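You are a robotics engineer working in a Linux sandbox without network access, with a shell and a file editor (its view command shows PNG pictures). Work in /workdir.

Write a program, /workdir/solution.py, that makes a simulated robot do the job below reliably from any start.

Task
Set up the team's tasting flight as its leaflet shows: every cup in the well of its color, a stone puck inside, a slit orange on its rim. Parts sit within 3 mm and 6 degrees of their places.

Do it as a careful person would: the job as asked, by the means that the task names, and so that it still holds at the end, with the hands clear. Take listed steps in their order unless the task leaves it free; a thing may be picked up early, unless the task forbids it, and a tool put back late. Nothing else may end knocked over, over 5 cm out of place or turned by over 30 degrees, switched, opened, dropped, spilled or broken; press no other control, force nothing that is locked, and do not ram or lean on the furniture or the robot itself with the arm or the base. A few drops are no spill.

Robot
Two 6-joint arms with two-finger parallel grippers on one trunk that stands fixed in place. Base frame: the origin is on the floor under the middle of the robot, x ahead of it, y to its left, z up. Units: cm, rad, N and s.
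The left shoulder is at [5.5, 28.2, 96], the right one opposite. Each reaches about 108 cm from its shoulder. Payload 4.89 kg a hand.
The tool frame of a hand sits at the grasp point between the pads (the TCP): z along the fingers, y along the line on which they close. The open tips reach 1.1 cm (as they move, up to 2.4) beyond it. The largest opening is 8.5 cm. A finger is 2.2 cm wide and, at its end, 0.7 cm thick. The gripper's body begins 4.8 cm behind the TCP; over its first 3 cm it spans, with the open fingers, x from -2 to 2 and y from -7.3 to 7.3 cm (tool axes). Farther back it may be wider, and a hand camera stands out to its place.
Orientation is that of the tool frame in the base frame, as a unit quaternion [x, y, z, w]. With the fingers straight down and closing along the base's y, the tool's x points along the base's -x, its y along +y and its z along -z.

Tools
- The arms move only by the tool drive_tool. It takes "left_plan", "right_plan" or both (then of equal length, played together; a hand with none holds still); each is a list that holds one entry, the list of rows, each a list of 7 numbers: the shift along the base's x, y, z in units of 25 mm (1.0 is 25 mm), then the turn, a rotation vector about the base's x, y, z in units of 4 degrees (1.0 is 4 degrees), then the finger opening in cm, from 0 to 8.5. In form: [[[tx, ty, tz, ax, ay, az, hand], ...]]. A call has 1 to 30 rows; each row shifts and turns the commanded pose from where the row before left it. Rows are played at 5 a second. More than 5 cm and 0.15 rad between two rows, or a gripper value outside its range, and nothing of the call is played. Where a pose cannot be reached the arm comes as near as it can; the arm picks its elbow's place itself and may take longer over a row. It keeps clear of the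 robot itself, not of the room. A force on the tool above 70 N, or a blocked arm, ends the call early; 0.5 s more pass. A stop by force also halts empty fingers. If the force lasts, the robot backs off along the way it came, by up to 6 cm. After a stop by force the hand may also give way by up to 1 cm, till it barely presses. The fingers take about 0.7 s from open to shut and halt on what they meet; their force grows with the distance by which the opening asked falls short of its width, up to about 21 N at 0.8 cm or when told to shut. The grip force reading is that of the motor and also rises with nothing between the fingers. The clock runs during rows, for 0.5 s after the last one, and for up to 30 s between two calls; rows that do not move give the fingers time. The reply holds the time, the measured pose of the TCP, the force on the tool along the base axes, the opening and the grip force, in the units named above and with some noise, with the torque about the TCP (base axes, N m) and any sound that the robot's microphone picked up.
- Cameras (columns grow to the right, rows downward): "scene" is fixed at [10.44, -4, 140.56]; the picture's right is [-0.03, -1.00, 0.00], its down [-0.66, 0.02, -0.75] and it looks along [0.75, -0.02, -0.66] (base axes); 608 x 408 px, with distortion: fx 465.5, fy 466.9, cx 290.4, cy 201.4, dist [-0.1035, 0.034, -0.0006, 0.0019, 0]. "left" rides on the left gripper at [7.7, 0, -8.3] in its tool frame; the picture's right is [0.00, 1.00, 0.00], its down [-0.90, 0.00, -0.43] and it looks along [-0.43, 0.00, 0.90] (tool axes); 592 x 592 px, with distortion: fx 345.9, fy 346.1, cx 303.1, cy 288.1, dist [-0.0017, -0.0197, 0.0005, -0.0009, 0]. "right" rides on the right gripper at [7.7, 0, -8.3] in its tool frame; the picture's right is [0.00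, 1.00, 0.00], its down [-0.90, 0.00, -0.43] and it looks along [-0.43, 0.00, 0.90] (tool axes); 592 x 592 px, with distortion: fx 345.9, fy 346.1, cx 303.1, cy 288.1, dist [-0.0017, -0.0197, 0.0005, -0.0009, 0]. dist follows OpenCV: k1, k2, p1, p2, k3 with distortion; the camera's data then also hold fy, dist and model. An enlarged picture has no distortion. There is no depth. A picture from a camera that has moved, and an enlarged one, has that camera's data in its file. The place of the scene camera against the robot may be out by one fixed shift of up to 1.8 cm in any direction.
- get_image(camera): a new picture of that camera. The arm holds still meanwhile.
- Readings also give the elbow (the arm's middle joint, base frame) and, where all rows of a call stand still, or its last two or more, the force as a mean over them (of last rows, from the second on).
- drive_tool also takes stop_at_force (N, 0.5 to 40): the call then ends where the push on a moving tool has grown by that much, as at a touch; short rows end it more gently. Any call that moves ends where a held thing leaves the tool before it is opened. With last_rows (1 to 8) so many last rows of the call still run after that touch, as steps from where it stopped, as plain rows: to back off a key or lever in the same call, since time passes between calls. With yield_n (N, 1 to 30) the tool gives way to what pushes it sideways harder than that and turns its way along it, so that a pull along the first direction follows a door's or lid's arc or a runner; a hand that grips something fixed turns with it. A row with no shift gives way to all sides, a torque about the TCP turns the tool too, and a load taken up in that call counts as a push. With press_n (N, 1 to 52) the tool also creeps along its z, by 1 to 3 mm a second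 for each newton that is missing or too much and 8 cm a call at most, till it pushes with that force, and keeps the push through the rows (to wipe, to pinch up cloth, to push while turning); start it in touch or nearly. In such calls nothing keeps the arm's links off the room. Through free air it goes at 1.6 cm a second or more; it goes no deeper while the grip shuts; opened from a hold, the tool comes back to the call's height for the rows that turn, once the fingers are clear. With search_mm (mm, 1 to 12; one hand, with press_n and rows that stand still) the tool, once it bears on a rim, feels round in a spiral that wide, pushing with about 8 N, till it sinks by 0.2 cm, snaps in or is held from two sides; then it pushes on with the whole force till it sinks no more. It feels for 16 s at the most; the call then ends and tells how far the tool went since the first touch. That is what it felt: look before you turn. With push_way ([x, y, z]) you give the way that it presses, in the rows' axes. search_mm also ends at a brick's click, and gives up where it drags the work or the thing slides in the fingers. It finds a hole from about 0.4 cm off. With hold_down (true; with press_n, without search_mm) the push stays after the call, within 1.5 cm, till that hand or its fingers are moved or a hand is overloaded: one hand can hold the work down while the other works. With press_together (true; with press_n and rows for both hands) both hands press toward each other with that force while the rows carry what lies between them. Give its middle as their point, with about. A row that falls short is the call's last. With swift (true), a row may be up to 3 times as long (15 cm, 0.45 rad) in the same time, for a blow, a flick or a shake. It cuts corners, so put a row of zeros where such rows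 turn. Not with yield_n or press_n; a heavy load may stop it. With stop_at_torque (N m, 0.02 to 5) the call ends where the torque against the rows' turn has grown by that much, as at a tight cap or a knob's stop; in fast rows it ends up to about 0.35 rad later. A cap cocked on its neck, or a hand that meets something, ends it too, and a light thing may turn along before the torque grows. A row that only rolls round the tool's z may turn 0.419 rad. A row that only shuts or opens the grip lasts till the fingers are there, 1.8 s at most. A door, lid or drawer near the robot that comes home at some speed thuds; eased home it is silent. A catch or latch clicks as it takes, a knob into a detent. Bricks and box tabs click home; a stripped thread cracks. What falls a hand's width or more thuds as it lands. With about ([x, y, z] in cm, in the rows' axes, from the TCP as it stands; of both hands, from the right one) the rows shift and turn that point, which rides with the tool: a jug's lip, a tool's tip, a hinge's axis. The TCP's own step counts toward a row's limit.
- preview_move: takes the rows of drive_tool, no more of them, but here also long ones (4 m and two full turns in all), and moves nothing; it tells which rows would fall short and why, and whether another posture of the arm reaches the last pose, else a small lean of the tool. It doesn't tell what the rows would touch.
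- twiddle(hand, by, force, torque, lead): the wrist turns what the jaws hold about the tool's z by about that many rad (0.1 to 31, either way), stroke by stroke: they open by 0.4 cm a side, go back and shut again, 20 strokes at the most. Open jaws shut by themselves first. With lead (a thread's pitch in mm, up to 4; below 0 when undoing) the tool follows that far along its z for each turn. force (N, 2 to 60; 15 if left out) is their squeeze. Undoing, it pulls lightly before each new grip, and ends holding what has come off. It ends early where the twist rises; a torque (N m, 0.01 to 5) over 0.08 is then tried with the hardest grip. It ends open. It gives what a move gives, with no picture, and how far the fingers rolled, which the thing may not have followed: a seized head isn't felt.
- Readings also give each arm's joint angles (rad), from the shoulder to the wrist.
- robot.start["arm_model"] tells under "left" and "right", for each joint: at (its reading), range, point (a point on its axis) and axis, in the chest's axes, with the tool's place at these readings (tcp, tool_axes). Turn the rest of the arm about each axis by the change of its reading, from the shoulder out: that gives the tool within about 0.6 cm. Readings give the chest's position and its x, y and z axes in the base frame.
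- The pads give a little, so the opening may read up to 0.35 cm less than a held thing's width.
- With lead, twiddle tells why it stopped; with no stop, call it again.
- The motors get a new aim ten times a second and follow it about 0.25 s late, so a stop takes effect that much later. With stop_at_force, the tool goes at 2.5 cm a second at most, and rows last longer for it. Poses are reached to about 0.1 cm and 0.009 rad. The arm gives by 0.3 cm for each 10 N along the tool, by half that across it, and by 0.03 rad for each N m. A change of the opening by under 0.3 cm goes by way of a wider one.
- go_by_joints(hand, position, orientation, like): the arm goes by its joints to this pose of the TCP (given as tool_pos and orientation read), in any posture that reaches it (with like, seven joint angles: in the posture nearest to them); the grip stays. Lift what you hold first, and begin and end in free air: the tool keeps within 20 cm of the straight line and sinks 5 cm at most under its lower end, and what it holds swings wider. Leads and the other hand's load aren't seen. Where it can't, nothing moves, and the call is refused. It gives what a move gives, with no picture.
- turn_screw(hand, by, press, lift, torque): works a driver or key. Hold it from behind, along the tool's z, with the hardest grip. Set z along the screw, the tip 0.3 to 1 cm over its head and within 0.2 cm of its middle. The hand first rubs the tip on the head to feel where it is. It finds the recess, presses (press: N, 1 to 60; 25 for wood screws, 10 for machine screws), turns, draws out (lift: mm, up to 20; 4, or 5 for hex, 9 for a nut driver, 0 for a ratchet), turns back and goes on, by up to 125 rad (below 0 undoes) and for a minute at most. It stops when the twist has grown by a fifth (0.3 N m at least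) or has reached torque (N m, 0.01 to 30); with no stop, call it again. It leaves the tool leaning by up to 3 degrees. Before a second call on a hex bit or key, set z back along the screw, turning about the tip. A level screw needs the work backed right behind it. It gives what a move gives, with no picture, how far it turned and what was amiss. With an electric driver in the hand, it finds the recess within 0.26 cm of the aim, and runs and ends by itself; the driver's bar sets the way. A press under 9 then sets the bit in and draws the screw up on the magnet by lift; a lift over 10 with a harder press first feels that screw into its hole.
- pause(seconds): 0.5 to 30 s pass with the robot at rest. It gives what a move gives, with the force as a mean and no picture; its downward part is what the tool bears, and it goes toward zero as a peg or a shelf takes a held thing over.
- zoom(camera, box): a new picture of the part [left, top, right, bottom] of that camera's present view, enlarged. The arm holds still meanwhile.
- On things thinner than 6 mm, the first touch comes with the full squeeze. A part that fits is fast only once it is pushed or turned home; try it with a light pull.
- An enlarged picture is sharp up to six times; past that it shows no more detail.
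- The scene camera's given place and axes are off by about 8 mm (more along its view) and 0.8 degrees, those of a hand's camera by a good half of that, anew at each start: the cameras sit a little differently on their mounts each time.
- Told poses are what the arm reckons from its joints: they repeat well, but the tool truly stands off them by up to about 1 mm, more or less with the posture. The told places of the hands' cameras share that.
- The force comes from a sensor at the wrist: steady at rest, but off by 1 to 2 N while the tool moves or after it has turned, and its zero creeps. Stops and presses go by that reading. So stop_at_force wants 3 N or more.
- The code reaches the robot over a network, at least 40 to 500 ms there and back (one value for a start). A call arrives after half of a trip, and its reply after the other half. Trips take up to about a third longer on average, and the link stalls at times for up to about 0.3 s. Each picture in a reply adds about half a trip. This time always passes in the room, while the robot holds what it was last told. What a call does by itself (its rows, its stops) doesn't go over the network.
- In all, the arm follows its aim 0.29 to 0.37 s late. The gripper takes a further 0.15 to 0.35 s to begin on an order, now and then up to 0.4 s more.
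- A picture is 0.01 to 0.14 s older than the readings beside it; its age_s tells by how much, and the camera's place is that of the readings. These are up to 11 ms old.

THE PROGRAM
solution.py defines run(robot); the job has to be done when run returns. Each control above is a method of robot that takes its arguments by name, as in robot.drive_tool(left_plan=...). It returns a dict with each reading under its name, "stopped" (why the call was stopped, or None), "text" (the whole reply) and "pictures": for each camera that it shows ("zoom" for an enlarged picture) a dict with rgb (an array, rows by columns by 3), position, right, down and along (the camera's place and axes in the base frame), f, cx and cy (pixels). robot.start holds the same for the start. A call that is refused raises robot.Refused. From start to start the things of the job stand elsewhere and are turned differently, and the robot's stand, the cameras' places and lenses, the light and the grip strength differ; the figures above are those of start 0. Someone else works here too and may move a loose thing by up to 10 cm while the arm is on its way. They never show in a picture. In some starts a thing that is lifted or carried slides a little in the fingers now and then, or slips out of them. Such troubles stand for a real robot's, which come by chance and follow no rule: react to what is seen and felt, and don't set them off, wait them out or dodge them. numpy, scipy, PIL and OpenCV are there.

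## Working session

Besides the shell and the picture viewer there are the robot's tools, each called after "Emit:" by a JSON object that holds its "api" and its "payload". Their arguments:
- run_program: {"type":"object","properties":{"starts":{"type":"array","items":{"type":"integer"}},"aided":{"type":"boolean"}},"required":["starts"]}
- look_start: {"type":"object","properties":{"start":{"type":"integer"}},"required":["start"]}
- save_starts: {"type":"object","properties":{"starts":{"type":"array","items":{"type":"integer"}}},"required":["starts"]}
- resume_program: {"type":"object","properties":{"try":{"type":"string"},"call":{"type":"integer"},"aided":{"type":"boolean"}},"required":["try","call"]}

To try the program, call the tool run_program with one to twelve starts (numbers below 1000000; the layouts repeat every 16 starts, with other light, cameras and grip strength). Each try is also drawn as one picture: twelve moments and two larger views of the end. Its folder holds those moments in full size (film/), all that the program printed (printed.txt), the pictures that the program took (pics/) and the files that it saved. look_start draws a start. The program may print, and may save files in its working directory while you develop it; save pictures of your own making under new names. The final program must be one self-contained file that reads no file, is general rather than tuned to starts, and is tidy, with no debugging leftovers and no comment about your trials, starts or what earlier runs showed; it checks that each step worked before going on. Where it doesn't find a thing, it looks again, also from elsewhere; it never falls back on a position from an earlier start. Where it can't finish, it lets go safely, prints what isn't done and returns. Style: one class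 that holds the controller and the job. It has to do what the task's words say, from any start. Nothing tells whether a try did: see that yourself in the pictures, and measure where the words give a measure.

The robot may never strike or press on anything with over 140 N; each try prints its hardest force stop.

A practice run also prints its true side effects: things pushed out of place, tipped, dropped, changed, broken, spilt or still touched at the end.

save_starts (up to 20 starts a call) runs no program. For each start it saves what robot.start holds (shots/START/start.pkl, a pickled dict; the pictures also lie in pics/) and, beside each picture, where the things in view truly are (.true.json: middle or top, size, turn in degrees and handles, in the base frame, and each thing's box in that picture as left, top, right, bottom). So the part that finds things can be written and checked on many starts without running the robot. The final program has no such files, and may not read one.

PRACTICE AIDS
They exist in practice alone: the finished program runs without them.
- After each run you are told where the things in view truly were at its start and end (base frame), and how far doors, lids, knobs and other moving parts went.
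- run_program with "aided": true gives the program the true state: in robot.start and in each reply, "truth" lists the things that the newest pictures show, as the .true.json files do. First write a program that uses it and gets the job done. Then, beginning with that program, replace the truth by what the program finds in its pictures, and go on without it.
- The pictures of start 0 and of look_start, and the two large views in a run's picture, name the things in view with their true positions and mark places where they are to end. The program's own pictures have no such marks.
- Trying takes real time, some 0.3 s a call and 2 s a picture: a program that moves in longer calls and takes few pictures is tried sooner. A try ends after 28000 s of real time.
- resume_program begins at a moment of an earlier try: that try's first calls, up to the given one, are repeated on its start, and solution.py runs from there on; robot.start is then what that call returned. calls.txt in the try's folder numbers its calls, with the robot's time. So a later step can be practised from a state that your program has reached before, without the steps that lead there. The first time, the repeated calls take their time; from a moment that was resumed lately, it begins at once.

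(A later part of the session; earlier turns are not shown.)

```bash
cd /workdir; ls; ls dev; wc -l dev/p*.py; cat dev/mk.sh; cat dev/p0_head.py
```

```text
cams.py
dev
pics
runs
shots
solution.py
start0
b_dropall.py
b_err.py
b_topple.py
common.py
lib0.py
m1.py
mk.sh
mkres.py
mont.py
old_p2.txt
old_p3.txt
p0_head.py
p1_ctrl.py
p2_see.py
p3_job.py
t1.py
t10.py
t11.py
t12.py
t13.py
t14.py
t15.py
t16.py
t17.py
t18.py
t19.py
t2.py
t20.py
t21.py
t22.py
t23.py
t3.py
t30.py
t31.py
t32.py
t33.py
t34.py
t35.py
t36.py
t37.py
t38.py
t39.py
t4.py
t40.py
t41.py
t42.py
t43.py
t5.py
t6.py
t7.py
t8.py
t9.py
t_board.py
t_board2.py
x_base.py
x_collect.py
x_dev.py
x_drop.py
x_drop_body.py
x_res.py
x_seat.py
x_seat_body.py
x_tmp.py
  408 dev/p0_head.py
  339 dev/p1_ctrl.py
  187 dev/p2_see.py
  505 dev/p3_job.py
 1439 total
#!/bin/sh
cd /workdir && cat dev/p[0-9]_*.py dev/${1:-x_dev}.py > solution.py && python3 -c "import ast;ast.parse(open('/workdir/solution.py').read())" && wc -l solution.py
"""Set up the tasting flight as its leaflet shows: cups, then pucks, then oranges.

Lengths are in cm and angles in degrees. A pose of a hand is [x, y, z, yaw, lean]:
the tool points down, is leant about its closing axis (above zero: away from its
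camera's side) and is then turned about the vertical. The board's frame has its
origin in the middle well and its x toward the blade.
"""
import itertools
from types import SimpleNamespace

import cv2
import numpy as np
from scipy.optimize import least_squares, linear_sum_assignment
from scipy.spatial.transform import Rotation

HANDS = ("left", "right")
OPEN = 8.5
STRAIGHT = 2.4  # so far above a part's place the hand moves only up and down
CAMERA = np.array([7.7, 0.0, -8.3])
CAMERA_AXIS = np.array([-0.43, 0.0, 0.903])

# The kit. HUES gives each color's hue and spread, in the order of the wells.
HUES = {"red": (4, 11), "yellow": (49, 11), "green": (118, 40), "pink": (326, 20), "blue": (218, 22)}
TABLE = 74.0
BOARD_TOP, WELL_FLOOR, WELL_PITCH = 1.8, 0.9, 8.4
CUP_RADIUS, CUP_HEIGHT, CUP_FLOOR, RIM_MIDDLE = 2.6, 5.6, 1.4, 2.475
PUCK_RADIUS, PUCK_HEIGHT = 1.5, 1.6
ORANGE_RADIUS, ORANGE_THICK, SLIT_DEPTH = 2.7, 0.7, 1.5
RACK_TOP, RACK_FLOOR, RACK_PITCH = 1.2, 0.5, 4.4
ORANGE_BEARING = 55.0
LEAFLET_LEAN = 25.0

# A map of the table in the board's frame.
MAP_CELL = 0.4
MAP_X, MAP_Y = np.arange(-52, 52, MAP_CELL), np.arange(-24, 42, MAP_CELL)


def turn(axis, degrees):
    """Rotation matrices about the axis 0, 1 or 2."""
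    angle = np.radians(np.asarray(degrees, float))
    i, j = (axis + 1) % 3, (axis + 2) % 3
    matrix = np.zeros(angle.shape + (3, 3))
    matrix[..., axis, axis] = 1
    matrix[..., i, i] = matrix[..., j, j] = np.cos(angle)
    matrix[..., j, i], matrix[..., i, j] = np.sin(angle), -np.sin(angle)
    return matrix


def upright(pose):
    """Axes of a thing with this pose that stands upright at zero lean."""
    return turn(2, pose[..., 3]) @ turn(1, -pose[..., 4])


def tool_axes(pose):
    return upright(pose) * [-1, 1, -1]


def wrap(degrees, period=360):
    return (degrees + period / 2) % period - period / 2


def bearing(vector):
    return np.degrees(np.arctan2(vector[..., 1], vector[..., 0]))


def tip_reach(opening):
    """How far the finger tips stand beyond the TCP."""
    return np.sqrt(5.7 ** 2 - (opening / 2 - 0.6) ** 2) - 3.28


def hand_balls(opening):
    """Balls (x, y, z, radius) in the tool frame that cover fingers, gripper and camera."""
    tip, half = tip_reach(opening), opening / 2
    balls = [(7.7, 0, -9.5, 2.8), (4.5, 0, -11, 2.5), (-5.5, 0, -13, 3.2), (0, 0, -7.2, 2.4)]
    balls += [(0, 0, z, 4.4) for z in (-10.5, -14, -18, -22, -26)]
    for side in (-1, 1):
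        balls += [(x, side * (half + 0.35), tip - z, 0.4) for x in (-0.75, 0, 0.75) for z in (0.4, 1.4)]
        balls += [(x, side * (half + 0.6), tip - 2.7, 0.7) for x in (-0.5, 0.5)]
        balls += [(0, side * (half + 1.0), tip - 4.6, 1.5), (0, side * (half / 2 + 3.2), -6.8, 2.1),
                  (0, side * 3.0, -6.8, 2.1)]
    return np.array(balls)


def prism(middle, half, yaw=0.0, rounding=0.0, axes=None):
    """An obstacle: a box whose outline in its own xy plane is widened by the rounding."""
    return np.asarray(middle, float), turn(2, yaw) if axes is None else axes, np.asarray(half, float), rounding


def prism_distance(shape, points):
    middle, axes, half, rounding = shape
    beyond = np.abs((points - middle) @ axes) - half
    across = np.hypot(np.maximum(beyond[..., 0], 0), np.maximum(beyond[..., 1], 0)) - rounding
    across += np.minimum(np.maximum(beyond[..., 0], beyond[..., 1]), 0)
    above = beyond[..., 2]
    return np.hypot(np.maximum(across, 0), np.maximum(above, 0)) + np.minimum(np.maximum(across, above), 0)


def board_shapes(place, yaw):
    """The board's tray, handle and blade, given a function that places board coordinates."""
    return [prism(place(1.5, -0.4), [23.5, 4.1, BOARD_TOP], yaw), prism(place(-27, -0.4), [6, 1.6, BOARD_TOP], yaw),
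            prism(place(29, 3.5), [7.5, 3.8, BOARD_TOP + 0.1], yaw + 42)]


ON_BOARD = np.min([prism_distance(shape, np.stack(np.broadcast_arrays(MAP_X, MAP_Y[:, None], 0), -1))
                   for shape in board_shapes(lambda x, y: [x, y, 0], 0)], axis=0) < 0.3


def project(view, points):
    """Pixels of points in the base frame; NaN for those far out of the view."""
    local = (points - view.position) @ view.axes
    depth = np.where(local[..., 2] > 1, local[..., 2], np.nan)
    x, y = local[..., 0] / depth, local[..., 1] / depth
    k1, k2, p1, p2, k3 = view.dist
    r2 = x * x + y * y
    r2 = np.where(r2 < 1.8, r2, np.nan)
    gain = 1 + r2 * (k1 + r2 * (k2 + r2 * k3))
    return view.centre + view.focal * np.stack([x * gain + 2 * p1 * x * y + p2 * (r2 + 2 * x * x),
                                                y * gain + 2 * p2 * x * y + p1 * (r2 + 2 * y * y)], -1)


def sample(image, pixels):
    """The image's values at a 2-D array of pixels; zero outside of it."""
    return cv2.remap(image, np.nan_to_num(pixels, nan=-9).astype(np.float32), None, cv2.INTER_LINEAR)


def hide(view, points):
    """Leave out of the view what a convex body with these corners covers."""
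    local = (points - view.position) @ view.axes
    pixels = view.centre + view.focal * local[:, :2] / np.maximum(local[:, 2:], 0.5)
    cv2.fillConvexPoly(view.clear, cv2.convexHull(pixels.round().astype(np.int32)), 0)


def ring_mean(image, inner, outer, cell):
    size = int(outer / cell)
    radius = np.hypot(*np.mgrid[-size:size + 1, -size:size + 1]) * cell
    kernel = ((radius >= inner) & (radius <= outer)).astype(np.float32)
    return cv2.filter2D(image, -1, kernel / kernel.sum())


def peaks(image, count, apart):
    """The (row, column, value) of the highest spots, at least `apart` cells from each other."""
    image, found = image.copy(), []
    for _ in range(count):
        row, column = np.unravel_index(image.argmax(), image.shape)
        found.append((row, column, image[row, column]))
        cv2.circle(image, (int(column), int(row)), int(apart), -9, -1)
    return found


def best_stamps(image, stamp, size, cell, angles, count):
    """Where the turned weights stamp(x, y) answer best to the image: a list of (answer, row, column, angle)."""
    ys, xs = np.mgrid[-size:size + cell / 2:cell, -size:size + cell / 2:cell]
    answers = []
    for angle in angles:
        c, s = turn(2, angle)[:2, 0]
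        kernel = stamp(c * xs + s * ys, c * ys - s * xs).astype(np.float32)
        answers.append(cv2.filter2D(image.astype(np.float32), -1, kernel / kernel[kernel > 0].sum(),
                                    borderType=cv2.BORDER_CONSTANT))
    answers = np.array(answers)
    return [(value, row, column, angles[answers[:, row, column].argmax()])
            for row, column, value in peaks(answers.max(0), count, 3 / cell)]


def hsv(view):
    return cv2.split(cv2.cvtColor(cv2.GaussianBlur(view.rgb, (0, 0), 0.8).astype(np.float32) / 255,
                                  cv2.COLOR_RGB2HSV))


def tints(view):
    """For each color of the kit, a picture of how well each pixel shows it."""
    if "tints" not in view.fields:
        hue, saturation, value = hsv(view)
        strength = np.clip(saturation * value / (value + 0.05) / 0.3, 0, 1)
        view.fields["tints"] = {color: strength * np.exp(-(wrap(hue - middle) / spread) ** 2)
                                for color, (middle, spread) in HUES.items()}
    return view.fields["tints"]


def edge_field(view, blur):
    """The color gradient's outer product (xx, xy, yy) at each pixel."""
    if blur not in view.fields:
        lab = cv2.cvtColor(view.rgb.astype(np.float32) / 255, cv2.COLOR_RGB2Lab) * np.float32([0.8, 1, 1])
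        lab = cv2.GaussianBlur(lab, (0, 0), blur)
        gx, gy = (cv2.Scharr(lab, -1, k, 1 - k, scale=blur / 32) for k in (1, 0))
        view.fields[blur] = np.dstack([(gx * gx).sum(2), (gx * gy).sum(2), (gy * gy).sum(2)])
    return view.fields[blur]


def circle(radius, z, count=48, eye=None, facing=0):
    """Points and tangents of a level circle; with facing, of its half toward (+1) or away from (-1) the eye."""
    angle = np.linspace(0, 2 * np.pi, count, endpoint=False)
    out = np.column_stack([np.cos(angle), np.sin(angle), np.zeros(count)])
    lines = np.hstack([out * radius + [0, 0, z], np.cross([0, 0, 1], out)])
    return lines[facing * (out @ eye - radius) > 0] if facing else lines


def segment(start, end, count):
    start, end = np.array(start, float), np.array(end, float)
    points = start + (np.arange(count)[:, None] + 0.5) / count * (end - start)
    return np.hstack([points, np.tile((end - start) / np.linalg.norm(end - start), (count, 1))])


def through(lines, eye, radius, z):
    """Which of the points are seen through a level round opening."""
    points = lines[:, :3]
    crossing = points + (eye - points) * ((z - points[:, 2:]) / (eye[2] - points[:, 2:]))
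    return np.hypot(crossing[:, 0], crossing[:, 1]) < radius


def well_outline(eye):
    floor = circle(2.49, WELL_FLOOR, 96)
    return np.vstack([floor[through(floor, eye, 2.6, 1.6)], circle(2.64, 1.6, 64), circle(2.83, BOARD_TOP, 48)])


def puck_outline(eye):
    return np.vstack([circle(1.48, PUCK_HEIGHT - 0.05, 64, eye, -1), circle(1.42, PUCK_HEIGHT, 48, eye, 1),
                      circle(1.48, 0.05, 48, eye, 1)])


def rim_outline(eye):
    return np.vstack([circle(2.57, CUP_HEIGHT - 0.02, 80), circle(2.31, CUP_HEIGHT - 0.02, 80),
                      circle(2.61, CUP_HEIGHT - 0.25, 48, eye, 1), circle(2.33, CUP_HEIGHT - 0.25, 32, eye, -1)])


def cup_outline(eye):
    floor = circle(2.3, CUP_FLOOR, 64)
    return np.vstack([rim_outline(eye), floor[through(floor, eye, 2.3, CUP_HEIGHT)], circle(2.61, CUP_FLOOR, 64),
                      circle(2.56, 0.05, 48, eye, 1)])


def wheel_outline(eye, radius, thickness, low):
    """The two edges of a wheel on the y axis above the angle `low`, and its ends as seen from the eye."""
    toward = np.pi / 2 - np.arctan2(eye[0], eye[2])
    spread = np.arccos(min(radius / np.hypot(eye[0], eye[2]), 1))
    first, last = max(low, toward - spread), min(np.pi - low, toward + spread)
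    lines = []
    for y in (-thickness / 2, thickness / 2):
        angle = np.linspace(*((low, np.pi - low) if eye[1] / y > 1 else (first, last)), 40)
        out = np.column_stack([np.cos(angle), np.zeros(40), np.sin(angle)])
        lines.append(np.hstack([out * radius + [0, y, 0], np.cross([0, 1, 0], out)]))
    for angle in (first, last):
        x, z = radius * np.cos(angle), radius * np.sin(angle)
        lines.append(segment([x, -0.43 * thickness, z], [x, 0.43 * thickness, z], 16))
    return np.vstack(lines)


def edgewise_outline(eye):
    """A puck that stands on its edge."""
    lift = np.array([0, 0, PUCK_RADIUS, 0, 0, 0])
    return wheel_outline(eye - lift[:3], PUCK_RADIUS - 0.02, PUCK_HEIGHT - 0.03, -np.pi / 2) + lift


def orange_outline(eye):
    return wheel_outline(eye, ORANGE_RADIUS, ORANGE_THICK, 0.0)


def racked_outline(eye):
    return wheel_outline(eye, ORANGE_RADIUS, ORANGE_THICK, np.arcsin((RACK_TOP - RACK_FLOOR) / ORANGE_RADIUS))


def rack_outline(eye):
    """The rack's top, with its x along the slots, and the ends of the slots."""
    corners = [(x, y, RACK_TOP) for x, y in ((-3.5, -11.5), (3.5, -11.5), (3.5, 11.5), (-3.5, 11.5))]
    lines = [segment(corners[k - 1], corners[k], 30 if k % 2 else 60) for k in range(4)]
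    for y in (np.arange(5) - 2) * RACK_PITCH:
        side = y + np.sign(eye[1] - y) * 0.4
        lines.append(segment([-2.6, side, RACK_TOP], [2.6, side, RACK_TOP], 10))
    return np.vstack(lines)


def edge_response(view, lines, poses, blur):
    """Edge strength across and along the lines for each pose, and whether each point is in view."""
    axes = upright(poses).transpose(0, 2, 1)
    pixels = project(view, poses[:, None, :3] + lines[:, :3] @ axes)
    middle = len(poses) // 2
    along = project(view, poses[middle, :3] + (lines[:, :3] + 0.05 * lines[:, 3:]) @ axes[middle]) - pixels[middle]
    tx, ty = np.nan_to_num(along / np.linalg.norm(along, axis=1, keepdims=True)).T
    xx, xy, yy = np.moveaxis(sample(edge_field(view, blur), pixels), 2, 0)
    across = np.maximum(xx * ty * ty - 2 * xy * tx * ty + yy * tx * tx, 0)
    return across, np.maximum(xx + yy - across, 0), sample(view.clear, pixels) > 0.99


def fit_outline(views, outline, pose, spans):
    """The pose within the spans (along its own yaw's axes) at which the outline lies best on the pictures' edges.

    Returns the pose, the share of its visible points that lie on an edge, and the share that is visible.
    """
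    pose, spans = np.array(pose, float), np.array(spans, float)
    scale = max(view.focal[0] / np.linalg.norm(view.position - pose[:3]) for view in views)
    free = np.count_nonzero(spans)
    fine = 1.5 / scale * np.array([1, 1, 1, 15, 15])
    counts = np.minimum(np.ceil(spans / fine), (0, 60, 22, 8, 4, 3)[free]).astype(int)
    steps = spans / np.maximum(counts, 1)
    while True:
        blur = float(np.clip(np.round((steps / fine).max()), 1, 6))
        offsets = np.stack(np.meshgrid(*[np.arange(-n, n + 1) for n in counts], indexing="ij"), -1).reshape(-1, 5)
        poses = offsets * steps
        poses[:, :3] = poses[:, :3] @ turn(2, pose[3]).T
        poses += pose
        total, responses = 0, []
        for view in views:
            lines = outline((view.position - pose[:3]) @ upright(pose))
            across, along, seen = edge_response(view, lines, poses, blur)
            strength = across ** 0.25 - 0.5 * along ** 0.25
            total = total + np.where(seen, strength, np.mean(strength[seen]) if seen.any() else 0).sum(1)
            responses.append(((across > 6 * along + 0.5) & seen, seen))
        best = np.argmax(total - 1e-6 * np.abs(offsets).sum(1))
        pose = poses[best]
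        if (steps / fine).max() < 0.08:
            hits, seen = (np.concatenate([response[k][best] for response in responses]) for k in (0, 1))
            return pose, hits.sum() / max(seen.sum(), 1), seen.mean()
        counts, steps = np.minimum(counts, 3 if free < 4 else 2), steps / 2


def warmth(view):
    """How much redder than blue each pixel is: high on wood, highest on oranges, near zero on stone and paper."""
    red, green, blue = cv2.split(cv2.GaussianBlur(view.rgb, (0, 0), 0.8).astype(np.float32))
    return (red - blue) / (red + blue + 12)


def stoniness(view):
    """One where a pixel is grey and not bright."""
    _, saturation, value = hsv(view)
    return np.float32((saturation * value < 0.08 + 0.17 * value) & (value < 0.7))


# For each kind of part: its outline, its shape (half length, half thickness, rounding, height), the opening
# that goes round it and the one that lets it go, the leans of the hand that suit it, the angle from the
# tool's z at which the camera is to see it and its place, and how far it can slide down the pads.
KINDS = {
    "cup": SimpleNamespace(outline=cup_outline, shape=(0, 0, CUP_RADIUS, CUP_HEIGHT), wide=8.5, loose=6.9,
                           leans=(0, 10, -10, 20, -20, -30, -38, -45, -52), sight=12, slide=2.3),
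    "puck": SimpleNamespace(outline=puck_outline, shape=(0, 0, PUCK_RADIUS, PUCK_HEIGHT), wide=5.4, loose=4.2,
                            leans=(0, 8, -8, 16, -16, 24, -24, -32), sight=12, slide=1.1),
    "orange": SimpleNamespace(outline=orange_outline, shape=(ORANGE_RADIUS, ORANGE_THICK / 2, 0, ORANGE_RADIUS),
                              wide=2.8, loose=2.4, leans=(0, 6, -6, 12, -12, 18, -18, 24, -24), sight=4, slide=1.1)}
STEPS = ("cup", "puck", "orange")
TIP_HEIGHT = 0.45
UP = np.array([0, 0, 1.0, 0, 0])


def new_part(kind, pose, well=None, color=None):
    """A part of the kit; one that is in its place has the number of its well."""
    return SimpleNamespace(kind=kind, pose=np.array(pose, float), well=well, color=color, centred=False)


def width_of(kind):
    return 2 * sum(KINDS[kind].shape[1:3])


def planned_grip(kind, lean):
    """The pose of a part in the frame of the leaning hand that holds it upright."""
    corner = 1.1 * abs(np.sin(np.radians(lean)))
    height, bite = {"cup": (4.3, 2.06), "puck": (TIP_HEIGHT + 0.55 + corner, 0.55),
                    "orange": (SLIT_DEPTH + 0.75, 0.5)}[kind]
    return np.array([*([0, 0, bite - tip_reach(width_of(kind))] - height * turn(1, lean)[:, 2]), 0, -lean])


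def touch_grip(lean):
    """The pose, in the frame of the leaning hand, of the spot on a puck that its shut fingers press."""
    angle = np.radians(lean)
    tips = np.array([1.3 * np.tan(angle), 0, 1.1 * abs(np.sin(angle))])
    return np.array([*([0, 0, -tip_reach(0)] - turn(1, lean) @ tips), 0, -lean])


def grip_of(hand_pose, pose):
    return np.concatenate([(pose[:3] - hand_pose[:3]) @ upright(hand_pose), pose[3:] - hand_pose[3:]])


def carried(hand_pose, grip):
    """The pose of the part in a hand with this pose."""
    return np.concatenate([hand_pose[:3] + upright(hand_pose) @ grip[:3], hand_pose[3:] + grip[3:]])


def holding(poses, grip):
    """The poses of the hand that give the part these poses."""
    poses = np.array(poses, float)
    poses[..., 3:] -= grip[3:]
    poses[..., :3] -= upright(poses) @ grip[:3]
    return poses


def hull(kind, pose, margin):
    """Points on the surface of a part that has grown by the margin."""
    length, thickness, rounding, height = KINDS[kind].shape
    if rounding:
        points = np.vstack([circle(rounding + margin, z, 12)[:, :3] for z in (-margin, height + margin)])
    else:
        arc = circle(length + margin, 0, 16)[:9]
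        points = np.vstack([arc[:, [0, 2, 1]] + [0, side * (thickness + margin), 0] for side in (-1, 1)])
    return pose[:3] + points @ upright(pose).T


def held_balls(kind, grip):
    """Balls in the tool frame that outline a held part."""
    points = hull(kind, grip, -0.3)
    return np.column_stack([points * [-1, 1, -1], np.full(len(points), 0.3)])


def shape_of(part):
    length, thickness, rounding, height = KINDS[part.kind].shape
    axes = upright(part.pose)
    return prism(part.pose[:3] + axes[:, 2] * height / 2, [length, thickness, height / 2], rounding=rounding, axes=axes)


class Trouble(Exception):
    """A step did not work out."""
```

```bash
cd /workdir; cat dev/p1_ctrl.py
```

```text
class TastingFlight:
    """The controller of the two arms and the job."""

    def __init__(self, robot):
        self.robot = robot
        self.state = dict(robot.start)
        self.opening = {hand: OPEN for hand in HANDS}
        self.aim = {hand: self.reading(hand) for hand in HANDS}
        self.mount = {}
        self.table = TABLE
        self.board = self.rack = self.leaflet = None
        self.parts = []
        self.load = {hand: None for hand in HANDS}
        self.misses = dict.fromkeys(STEPS, 0)
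        self.links = {}
        for hand in HANDS:
            model = robot.start["arm_model"][hand]
            point, axis = np.array(model["point"]), np.array(model["axis"])
            across, camera = axis[1], robot.start["pictures"][hand]
            lengths = [np.linalg.norm(np.cross(point[k + 1] - point[k], across)) for k in (2, 3)]
            self.links[hand] = SimpleNamespace(
                base=point[0] + robot.start["chest position"], spin=np.sign(axis[0][2]),
                shoulder=(point[1] - point[0]) @ across, offset=(point[5] - point[0]) @ across,
                upper=lengths[0], fore=lengths[1], wrist=abs((point[6] - point[5]) @ axis[5]),
                tool=abs((model["tcp"] - point[5]) @ axis[6]),
                lever=np.array([camera[key] for key in ("right", "down", "along")])
                @ (camera["position"] - np.array(robot.start[hand + "_tool_pos"])))

    # ------------------------------------------------------------------ arm model

    def pose(self, hand):
        axes = Rotation.from_quat(self.state[hand + "_orientation"]).as_matrix()
        heading = np.degrees(self.state[hand + "_joint angles"][0]) * self.links[hand].spin
        yaw = heading + wrap(bearing(axes[:, 1]) - 90 - heading)
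        lean = np.degrees(np.arctan2(axes[:, 2] @ turn(2, yaw)[:, 0], -axes[2, 2]))
        return np.array([*self.state[hand + "_tool_pos"], yaw, lean])

    def posture(self, hand, poses):
        """Heading, elbow bend, wrist roll and a cover of balls for the arm at each pose."""
        link, axes = self.links[hand], tool_axes(poses)
        wrist = poses[:, :3] - link.tool * axes[:, :, 2] - link.base
        radius = np.maximum(np.hypot(wrist[:, 0], wrist[:, 1]), abs(link.offset) + 0.01)
        heading = bearing(wrist) - np.degrees(np.arcsin(link.offset / radius))
        ahead, across = turn(2, heading)[:, :, 0], turn(2, heading)[:, :, 1]
        forward = np.cross(axes[:, :, 2], across)
        square = np.linalg.norm(forward, axis=1)
        forward /= np.maximum(square, 1e-6)[:, None]
        knuckle = wrist - link.wrist * forward - link.offset * across
        out, span = (knuckle * ahead).sum(1), np.linalg.norm(knuckle, axis=1)
        bend = np.degrees(np.arccos(np.clip(
            (span ** 2 - link.upper ** 2 - link.fore ** 2) / (2 * link.upper * link.fore), -1, 1)))
        rise = np.arctan2(knuckle[:, 2], out) + np.arccos(np.clip(
            (span ** 2 + link.upper ** 2 - link.fore ** 2) / (2 * link.upper * span), -1, 1))
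        elbow = link.upper * (np.cos(rise)[:, None] * ahead + np.sin(rise)[:, None] * [0, 0, 1])
        roll = np.degrees(np.arctan2((np.cross(forward, axes[:, :, 0]) * axes[:, :, 2]).sum(1),
                                     -(forward * axes[:, :, 0]).sum(1)))
        balls = [(elbow * t + link.shoulder * across, 6.5) for t in np.linspace(0, 1, 5)]
        balls += [(elbow + (knuckle - elbow) * t, 5.2) for t in np.linspace(0, 1, 7)]
        balls += [(knuckle + link.offset * across * t, 5.2) for t in (-0.2, 0.5, 1.0)]
        balls += [(wrist - link.wrist * forward * t, 4.8) for t in (0.5, 1.3)]
        return SimpleNamespace(
            heading=heading, bend=bend, roll=roll, ahead=ahead, span=span,
            reached=(bend > 7) & (bend < 155) & (np.abs(roll) < 168) & (out > 8) & (square > 0.45),
            centres=np.stack([centre for centre, _ in balls], 1) + link.base,
            radii=np.array([size for _, size in balls]))

    def unwound(self, hand, poses):
        """The same poses, with the yaw that the wrist can take without passing its stop."""
        poses = np.array(poses, float, ndmin=2)
        heading = self.posture(hand, poses).heading
        poses[:, 3] = heading + wrap(poses[:, 3] - heading)
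        return poses

    def within_reach(self, hand, poses):
        """The same poses, drawn toward the arm's base where the elbow would be stretched."""
        link, flat = self.links[hand], np.array(poses, float, ndmin=2)
        arm = self.posture(hand, flat)
        flat[:, :3] -= arm.ahead * np.clip(arm.span - (link.upper + link.fore) * np.cos(np.radians(8)), 0, 4)[:, None]
        return flat.reshape(np.shape(poses))

    def cover(self, hand, poses, tool_balls):
        arm = self.posture(hand, poses)
        centres = poses[:, None, :3] + tool_balls[:, :3] @ tool_axes(poses).transpose(0, 2, 1)
        return arm, np.concatenate([centres, arm.centres], 1), np.concatenate([tool_balls[:, 3], arm.radii])

    def clearance(self, hand, poses, tool_balls, obstacles, with_other=True):
        """The least room at each pose; -inf where the arm does not reach it."""
        arm, centres, radii = self.cover(hand, poses, tool_balls)
        room = np.full(len(poses), -np.inf)
        centres = centres[arm.reached]
        margin = radii + np.where(radii > 2, 0.8, 0)
        least = np.full(len(centres), np.inf)
        for shape in obstacles:
            least = np.minimum(least, (prism_distance(shape, centres) - margin).min(1, initial=np.inf))
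        other = self.other(hand)
        _, others, sizes = self.cover(other, self.pose(other)[None], hand_balls(OPEN))
        large = radii > 1
        for centre, size in zip(others[0][sizes > 1], sizes[sizes > 1]) if with_other else ():
            gap = np.linalg.norm(centres[:, large] - centre, axis=2) - radii[large] - size - 3
            least = np.minimum(least, gap.min(1, initial=np.inf))
        room[arm.reached] = least
        return room

    @staticmethod
    def other(hand):
        return HANDS[1 - HANDS.index(hand)]

    # ------------------------------------------------------------------ controller

    def call(self, control, **arguments):
        reply = getattr(self.robot, control)(**arguments)
        self.state.update(reply)
        return reply

    def reading(self, hand):
        return np.array(self.state[hand + "_tool_pos"]), Rotation.from_quat(self.state[hand + "_orientation"])

    def play(self, hand, poses, rest=0, **options):
        """Drive through the poses, one row each. Returns why it stopped early, or None.

        Rows count from the commanded pose, which the arm meets only to within a millimeter, so that pose is tracked.
        """
        poses = np.vstack([poses, np.tile(poses[-1], (rest, 1))])
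        for first in range(0, len(poses), 30):
            place, axes = self.aim[hand]
            places = np.vstack([place, poses[first:first + 30, :3]])
            axes = Rotation.concatenate([axes, Rotation.from_matrix(tool_axes(poses[first:first + 30]))])
            turns = (axes[1:] * axes[:-1].inv()).as_rotvec(degrees=True)
            rows = np.column_stack([np.diff(places, axis=0) / 2.5, turns / 4, np.full(len(turns), self.opening[hand])])
            stopped = self.call("drive_tool", **{hand + "_plan": [rows.round(6).tolist()]}, **options)["stopped"]
            place, measured = self.reading(hand)
            last, end = len(rows), places[-1]
            if stopped:
                last = 1 + np.linalg.norm(places[1:] + places[:-1] - 2 * place, axis=1).argmin()
                way = places[last] - places[last - 1]
                end = places[last] + way * (way @ (place - places[last])) / max(way @ way, 1e-6)
            off, askew = place - end, (measured * axes[last].inv()).as_rotvec(degrees=True)
            trust = 0.0 if options else 0.2
            self.aim[hand] = (end + off * np.where(np.abs(off) > 0.18, 1, trust), Rotation.from_rotvec(
                askew * np.where(np.abs(askew) > 0.7, 1, trust), degrees=True) * axes[last])
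            if stopped:
                return stopped
        return None

    def stand(self, hand, rows, **options):
        return self.call("drive_tool", **{hand + "_plan": [[[0.0] * 6 + [float(self.opening[hand])]] * rows]}, **options)

    def set_fingers(self, hand, opening):
        self.opening[hand] = opening
        self.stand(hand, 3)

    def leg(self, hand, start, goal, step, swing=False):
        """Poses from start to goal: on a straight line, or in a swing about the arm's base."""
        count = int(np.ceil(max(np.linalg.norm(goal[:3] - start[:3]) * (1.3 if swing else 1) / step,
                                np.linalg.norm(goal[3:] - start[3:]) / min(7.5, 2.4 * step), 1)))
        share = np.linspace(0, 1, count + 1)[1:, None]
        poses = start + share * (goal - start)
        if swing:
            base = self.links[hand].base[:2]
            ends = [complex(*(pose[:2] - base)) for pose in (start, goal)]
            flat = (abs(ends[0]) + share * (abs(ends[1]) - abs(ends[0]))) * np.exp(
                1j * (np.angle(ends[0]) + share * np.angle(ends[1] / ends[0])))
            poses[:, :2] = base + np.hstack([flat.real, flat.imag])
        return poses

    def route(self, hand, goal, tool_balls, obstacles, step):
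        """The lowest clear way to the goal, or None."""
        start, goal = self.pose(hand), self.unwound(hand, goal)[0]
        wanted = min(1.2, self.clearance(hand, np.array([start, goal]), tool_balls, obstacles).min() - 0.1)
        base = self.links[hand].base
        lowest = min(start[2], goal[2])
        for height, inward, swing in itertools.chain(
                itertools.product(lowest + np.array([0, 2, 4, 6, 9, 13, 18]), [0], (False, True)),
                itertools.product(lowest + np.array([4, 9, 18, 28]), (6, 15, 30), (False, True))):
            corners = [start]
            for end in (start, goal):
                corner = end.copy()
                corner[2] = max(end[2], height)
                out = end[:2] - base[:2]
                corner[:2] -= out / np.linalg.norm(out) * np.clip(np.linalg.norm(out) - 55, 0, inward)
                corners.append(corner)
            corners.append(goal)
            legs = [(a, b, swing and k == 1) for k, (a, b) in enumerate(zip(corners, corners[1:]))
                    if k == 1 or np.abs(a - b).max() > 0.01]
            probes = np.vstack([self.leg(hand, a, b, 1.2, curved) for a, b, curved in legs])
            room = self.clearance(hand, probes, tool_balls, obstacles).min()
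            if np.isfinite(room) and room >= wanted:
                return np.vstack([self.leg(hand, a, b, step, curved) for a, b, curved in legs])
        return None

    def travel(self, hand, goal):
        load = self.load[hand]
        balls = hand_balls(width_of(load.part.kind) if load else self.opening[hand])
        if load:
            balls = np.vstack([balls, held_balls(load.part.kind, load.grip)])
        poses = self.route(hand, goal, balls, self.obstacles(), 3.5 if load else 4.5)
        if poses is None:
            raise Trouble(f"no clear way for the {hand} hand")
        stopped = self.play(hand, poses, rest=1)
        if stopped or np.linalg.norm(self.pose(hand)[:3] - poses[-1, :3]) > 1:
            raise Trouble(f"the {hand} hand did not arrive ({stopped})")

    def glide(self, hand, corners, **options):
        """Go on straight lines through corners (pose, step per row). Returns why it stopped early, or None."""
        start, legs = self.pose(hand), []
        for pose, step in corners:
            pose = self.unwound(hand, pose)[0]
            legs.append(self.leg(hand, start, pose, step))
            start = pose
        return self.play(hand, np.vstack(legs), rest=1, **options)

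    def lower(self, hand, goal, slow=0.0, beyond=0.0, force=4.0):
        """Come down on the goal and up to `beyond` past it till a touch, gently from `slow` cm above it.

        Returns how far above the goal the hand ended.
        """
        for _ in range(2):
            height = self.pose(hand)[2] - goal[2]
            stages = [(STRAIGHT, 0.5), (slow, 0.5), (-beyond, 0.1)]
            corners = [(goal + UP * height, 0.1)] * bool(height <= STRAIGHT)
            corners += [(goal + UP * level, step) for level, step in stages if level < height]
            if not self.glide(hand, corners, stop_at_force=force) or self.pose(hand)[2] - goal[2] < STRAIGHT:
                break
        return self.pose(hand)[2] - goal[2]

    def lift(self, hand, goal):
        """Go straight up, and then on to the goal."""
        start = self.pose(hand)
        corner = start + UP * np.clip(goal[2] - start[2], 0, STRAIGHT)
        return self.glide(hand, [(corner, 0.8), (goal, 1.8)])

    def park(self, hand):
        base = self.links[hand].base
        side = np.sign(base[1])
        goal = np.array([base[0] + 40, base[1] + 6 * side, self.table + 38, 25 * side, 0])
        if np.linalg.norm(self.pose(hand)[:3] - goal[:3]) > 2:
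            self.travel(hand, goal)

    # ------------------------------------------------------------------ the room

    def on_board(self, x, y=0.0, z=0.0):
        """Base-frame points from coordinates in the board's frame, z above the table."""
        local = np.stack(np.broadcast_arrays(x, y, z), -1)
        return local @ turn(2, self.board[2]).T + [self.board[0], self.board[1], self.table]

    def fixtures(self):
        """The obstacles that are no work: table, robot's stand and leaflet."""
        shapes = [prism([0, 0, self.table - 50], [500, 500, 50]), prism([6, 0, 75], [14, 60, 5]),
                  prism([0, 0, 110], [0, 0, 50], rounding=5)]
        if self.board is None:
            return shapes + [prism([100, 0, self.table], [80, 200, 22])]
        x, y, skew, half = (0, 19, 0, 32) if self.leaflet is None else (*self.leaflet, 21.5)
        axes = turn(2, self.board[2] + skew) @ turn(0, -LEAFLET_LEAN)
        return shapes + [prism(self.on_board(x, y) + axes @ [0, 5, 14.5], [half, 5, 15], axes=axes)]

    def ceiling(self):
        """The height over which nothing of the kit stands, wherever it is."""
        tops = [part.pose[2] + KINDS[part.kind].shape[3] for part in self.parts]
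        return max([self.table + WELL_FLOOR + CUP_HEIGHT] + tops)

    def obstacles(self):
        """What a traveling hand keeps clear of."""
        return self.fixtures() + [prism([100, 0, self.ceiling() - 50], [80, 200, 50])]

    # ------------------------------------------------------------------ seeing

    def view(self, camera, picture):
        axes = np.column_stack([picture["right"], picture["down"], picture["along"]])
        view = SimpleNamespace(
            camera=camera, rgb=np.ascontiguousarray(picture["rgb"]), fields={},
            told_position=np.array(picture["position"]), told_axes=axes,
            focal=np.array([picture["f"], picture.get("fy", picture["f"])]),
            centre=np.array([picture["cx"], picture["cy"]]), dist=picture.get("dist", np.zeros(5)),
            clear=np.ones(picture["rgb"].shape[:2], np.float32))
        if camera in HANDS:
            view.told_position = self.state[camera + "_tool_pos"] + axes @ self.links[camera].lever
        self.remount(view, self.mount.get(camera, np.zeros(6)))
        if camera in HANDS:
            self.hide_hand(view)
        return view

    def hide_hand(self, view):
        """Mark the pixels that the hand's own fingers and body cover."""
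        pose, opening = self.pose(view.camera), self.state[view.camera + "_finger_gap"]
        tip, half = tip_reach(opening), opening / 2
        margin = 0.1 if view.camera in self.mount else 0.6
        parts = [((-1.1, 1.1), (half, half + 0.8), (tip - 3.8, tip)),
                 ((-0.8, 0.8), (half + 0.5, half + 1.5), (tip - 5, tip - 1.5)),
                 ((-1.6, 1.6), (half + 0.4, half + 3.2), (-7, tip - 3.6)),
                 ((-2, 2), (0, 7.3), (-7.5, -4.8)), ((-3.2, 3.2), (0, 2.2), (-7.5, -5.4))]
        for part, side in itertools.product(parts, (-1, 1)):
            corners = np.array(list(itertools.product(*[(low - margin, high + margin) for low, high in part])))
            hide(view, pose[:3] + corners * [1, side, 1] @ tool_axes(pose).T)

    @staticmethod
    def remount(view, error):
        """Correct the view's place and axes by the camera's mounting error (shift, turn)."""
        view.position = view.told_position + view.told_axes @ error[:3]
        view.axes = view.told_axes @ Rotation.from_rotvec(error[3:], degrees=True).as_matrix()
        return view

    def look(self, camera):
        return self.view(camera, self.call("get_image", camera=camera)["pictures"][camera])

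    def viewpoint(self, hand, target, distance, yaw, lean):
        """A clear pose near the one asked from which the hand's camera sees the target."""
        options = np.array(list(itertools.product(
            (0, -20, 20, -40, 40, -70, 70), (0, 10, -10, 20, 30, 45), (0, 6, 12, 20))), float)
        poses = np.zeros((len(options), 5))
        poses[:, 3:] = options[:, :2] + [yaw, lean]
        sight = turn(1, 7.0) @ CAMERA_AXIS
        offsets = CAMERA + (distance + options[:, 2:]) * sight
        poses[:, :3] = target - np.einsum("nij,nj->ni", tool_axes(poses), offsets)
        usable = self.clearance(hand, poses, hand_balls(OPEN), self.obstacles()) > 2
        usable &= self.posture(hand, poses).bend > 18
        if not usable.any():
            return None
        return poses[np.argmin(np.where(usable, np.abs(options) @ [0.4, 1, 1.5], np.inf))]

    def spot_board(self, view):
        """Find the row of five colored wells anywhere in the view: (score, [x, y, yaw])."""
        cell = 0.5
        xs, ys = np.arange(15, 125, cell), np.arange(-100, 100, cell)
        pixels = project(view, np.stack(np.broadcast_arrays(xs, ys[:, None], self.table + 1.2), -1))
        spots = []
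        for tint in tints(view).values():
            flat = sample(tint, pixels)
            spots.append(np.sqrt(np.clip(ring_mean(flat, 0, 1.8, cell) - ring_mean(flat, 3.2, 4, cell), 0, 1)))
        best = (0.0, None)
        for yaw in np.arange(-180, 180, 2.0):
            step = turn(2, yaw)[:2, 0] * WELL_PITCH / cell
            total = sum(cv2.warpAffine(spot, np.column_stack([np.eye(2), (2 - k) * step]), spot.shape[::-1])
                        for k, spot in enumerate(spots))
            row, column = np.unravel_index(total.argmax(), total.shape)
            if total[row, column] > best[0]:
                best = (total[row, column], np.array([xs[column], ys[row], yaw]))
        return best
```

```bash
cd /workdir; cat dev/p2_see.py
```

```text
    def calibrate(self, views):
        """Fit the mounting error of one camera, and the board's pose, to the wells in its views."""
        camera = views[0].camera
        steps = (np.arange(5) - 2) * WELL_PITCH
        by_hand = camera in HANDS
        score, board = max((self.spot_board(view) for view in views[:2]), key=lambda found: found[0])
        if score < 2.7:
            raise Trouble(f"the {camera} camera does not see the board")
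        doubt = [0.6] * 6 + [99] * 3 if by_hand else [1.5] * 6 + [0.01] * 3
        guess = np.concatenate([np.zeros(6), board if by_hand else self.board])

        def wells(pose, z):
            return np.array([*pose[:2], self.table + z]) + steps[:, None] * turn(2, pose[2])[:, 0]

        def misfit(x):
            places = wells(x[6:], 1.2)
            errors = [(project(self.remount(view, x[:6]), places[k]) - pixel) / view.focal[0]
                      * np.linalg.norm(view.position - places[k]) / 0.05 for view, k, pixel in sightings]
            return np.concatenate(errors + [(x - guess) / doubt])

        solution = np.concatenate([np.zeros(6), board])
        for span in (1.6, 0.4):
            sightings = []
            for view, (k, well) in itertools.product(views, enumerate(wells(solution[6:], 0))):
                pose, share, seen = fit_outline([self.remount(view, solution[:6])], well_outline,
                                                [*well, 0, 0], [span, span, 0, 0, 0])
                if seen > 0.85 and share > 0.6:
                    sightings.append((view, k, project(view, pose[:3] + [0, 0, 1.2])))
            if len(sightings) < 2 * len(views):
                raise Trouble(f"the {camera} camera sees too few wells")
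            solution = least_squares(misfit, solution, loss="soft_l1", f_scale=1.5).x
        self.mount[camera], self.board = solution[:6], solution[6:]
        for view in views:
            self.remount(view, solution[:6])

    def from_above(self, views, pictures, z):
        """The mean of one picture per view on the map of the table, and where any view saw the map."""
        points = self.on_board(MAP_X, MAP_Y[:, None], z)
        total = weight = 0
        for view, picture in zip(views, pictures):
            pixels = project(view, points)
            seen = (sample(view.clear, pixels) > 0.99) * np.float32(1 if view.camera in HANDS else 0.3)
            total, weight = total + seen * sample(picture, pixels), weight + seen
        return total / np.maximum(weight, 1e-6), weight > 0

    def map_point(self, row, column):
        return self.on_board(MAP_X[column], MAP_Y[row])

    def confirm(self, views, outline, pose, spans):
        """Fit the outline in those views that show most of it: (pose, share of it on edges)."""
        pose = np.array(pose, float)
        showing = [view for view in views if edge_response(
            view, outline((view.position - pose[:3]) @ upright(pose)), pose[None], 1.0)[2].mean() > 0.6]
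        showing.sort(key=lambda view: np.linalg.norm(view.position - pose[:3]))
        showing = [view for view in showing if view.camera in HANDS][:3] or showing[:1]
        if not showing:
            return pose, 0.0
        return fit_outline(showing, outline, pose, spans)[:2]

    def find_board(self, views):
        """Refine the board's pose on its wells and on the cups in them. Returns the wells that hold a cup."""
        places, filled, spans = {}, [], [1.6, 1.6, 0, 0, 0]
        for well in range(5):
            seat = self.place_of("cup", well)
            empty = self.confirm(views, well_outline, seat - UP * WELL_FLOOR, spans)
            cup = self.confirm(views, cup_outline, seat, spans)
            pose, share = max(empty, cup, key=lambda found: found[1])
            self.log("well", well, float(empty[1]), float(cup[1]))
            if share > 0.6:
                places[(well - 2) * WELL_PITCH] = pose[:2]
                filled += [well] * bool(cup[1] > empty[1])
        if len(places) < 3:
            raise Trouble("too few wells are seen")

        def misfit(board):
            return np.concatenate([board[:2] + x * turn(2, board[2])[:2, 0] - place for x, place in places.items()])

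        self.board = least_squares(misfit, self.board, loss="soft_l1", f_scale=0.05).x
        return filled

    @staticmethod
    def find_puck_in(view, cup):
        """How a puck is in the cup ("flat", "edgewise", "askew" or None), and its pose."""
        middle = cup.pose + UP * CUP_FLOOR
        inside = np.vstack([circle(0.45 * k, 1.0, 8 * k) for k in range(1, 5)])[:, :3]
        if sample(stoniness(view), project(view, middle[:3] + inside)[None]).mean() < 0.18:
            return None, middle
        flat, flat_share, _ = fit_outline([view], puck_outline, middle, [0.95, 0.95, 0, 0, 0])
        if flat_share > 0.75:
            return "flat", flat
        pose, share, _ = max((fit_outline([view], edgewise_outline, [*middle[:3], yaw, 0], [1, 1, 0, 12, 0])
                              for yaw in range(0, 180, 20)), key=lambda found: found[1])
        if flat_share > max(share, 0.6):
            return "flat", flat
        return ("edgewise", pose) if share > 0.65 else ("askew", middle)

    @staticmethod
    def cup_color(views, pose):
        """The color that the views show on the floor of a cup with this pose."""
        floor = np.vstack([circle(radius, CUP_FLOOR) for radius in (0.7, 1.4, 2.0)])[:, :3]
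        votes = dict.fromkeys(HUES, 0.0)
        for view in views:
            pixels = project(view, pose[:3] + floor @ upright(pose).T)[None]
            for color, tint in tints(view).items():
                votes[color] += (sample(tint, pixels) * sample(view.clear, pixels)).sum()
        return max(votes, key=votes.get)

    def find_cup(self, views, color):
        """The pose of the cup of this color where it stands on the table, or None."""
        flat, _ = self.from_above(views, [tints(view)[color] for view in views], CUP_FLOOR)
        answer = ring_mean(flat, 0, 2.4, MAP_CELL) - 0.5 * ring_mean(flat, 3.4, 4.4, MAP_CELL)
        answer[ON_BOARD] = 0
        for row, column, value in peaks(answer, 4, 4 / MAP_CELL):
            pose, share = self.confirm(views, cup_outline, [*self.map_point(row, column), 0, 0], [2, 2, 0, 0, 0])
            self.log('cup', color, round(float(value), 2), round(float(share), 2))
            if value > 0.08 and share > 0.6 and self.cup_color(views, pose) == color:
                return pose
        return None

    def find_pucks(self, views):
        """The poses of the pucks that lie on the table."""
        flat, seen = self.from_above(views, [warmth(view) for view in views], PUCK_HEIGHT)
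        wood = np.median(flat[seen & ~ON_BOARD & (np.abs(MAP_Y) < 15)[:, None]])
        grey = np.clip((wood - flat) / 0.25, 0, 1) * seen
        answer = ring_mean(grey, 0, 1.3, MAP_CELL) - ring_mean(grey, 2.2, 3.0, MAP_CELL)
        answer[ON_BOARD] = 0
        found = [(*self.confirm(views, puck_outline, [*self.map_point(row, column), 0, 0], [1, 1, 0, 0, 0]), value)
                 for row, column, value in peaks(answer, 10, 2.5 / MAP_CELL) if value > 0.3]
        found = [one for one in found if not any(
            part.kind == "cup" and np.linalg.norm(part.pose[:2] - one[0][:2]) < 3.5 for part in self.parts)]
        self.log('pucks', [(round(float(x[1]), 2), round(float(x[2]), 2)) for x in found])
        found.sort(key=lambda one: -one[1] - one[2])
        return [pose for pose, share, _ in found if share > 0.7]

    def find_rack(self, views):
        """The pose of the rack, by the oranges that stand out on its pale top, or None."""
        flat, seen = self.from_above(views, [warmth(view) for view in views], RACK_TOP + 0.5)
        free = seen & ~ON_BOARD
        contrast = np.clip(flat - np.median(flat[free & (np.abs(MAP_Y) < 15)[:, None]]), -0.2, 0.2) * free

        def stamp(x, y):
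            beyond = np.maximum(np.abs(x) - 3.5, np.abs(y) - 11.5)
            from_slot = np.abs(wrap(y, RACK_PITCH))
            slots = (from_slot < 0.7) & (np.abs(x) < 2.4) & (np.abs(y) < 10)
            return 2.5 * slots - (beyond < 0) * (from_slot > 1.3) + 0.35 * (beyond > 0.4) * (beyond < 2)

        guesses = [[*self.map_point(row, column), self.board[2] + angle, 0]
                   for _, row, column, angle in best_stamps(contrast, stamp, 15, MAP_CELL, range(0, 180, 3), 4)]
        guesses += [] if self.rack is None else [self.rack]
        pose, share = max((self.confirm(views, rack_outline, guess, [1.5, 1.5, 0, 6, 0]) for guess in guesses),
                          key=lambda found: found[1])
        self.log('rack', float(share))
        return pose if share > 0.75 else None

    def find_racked(self, views):
        """The poses of the oranges that stand in the rack, the most certain first.

        From straight above an empty slot looks like an orange, so each is judged in a view from its side.
        """
        def unfitness(view):
            eye = (view.position - pose[:3]) @ upright(pose)
            hidden = edge_response(view, racked_outline(eye), pose[None], 1.0)[2].mean() < 0.9
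            return np.linalg.norm(eye) + 2 * max(abs(abs(bearing(eye[[2, 1]])) - 33) - 8, 0) + 999 * hidden

        found = []
        for y in (np.arange(5) - 2) * RACK_PITCH:
            pose = carried(self.rack, np.array([0, y, RACK_FLOOR, 0, 0]))
            found.append((fit_outline([min(views, key=unfitness)], racked_outline, pose, [0.4, 0.25, 0, 0, 0])[1], pose))
        self.log('slots', *[float(share) for share, _ in found])
        return [pose for share, pose in sorted(found, key=lambda one: -one[0]) if share > 0.48]

    def find_leaflet(self, views):
        """The leaflet's lower edge in the board's frame as (x, y, skew), or None."""
        flat, seen = self.from_above(views, [warmth(view) for view in views], 0)
        wood = np.median(flat[seen & ~ON_BOARD & (np.abs(MAP_Y) < 15)[:, None]])
        paper = (np.clip((wood - flat) / 0.15, 0, 1) - 0.5) * seen * (MAP_Y > 8)[:, None]

        def stamp(x, y):
            return (np.abs(y) < 2) * np.where(np.abs(x) < 21, np.sign(y), -0.5 * (np.abs(x) < 25))

        value, row, column, angle = best_stamps(paper, stamp, 26, MAP_CELL, range(-30, 31, 2), 1)[0]
        self.log('leaflet', value)
        return (MAP_X[column], MAP_Y[row], angle) if value > 0.3 else None

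    def log(self, *a):
        pass
```

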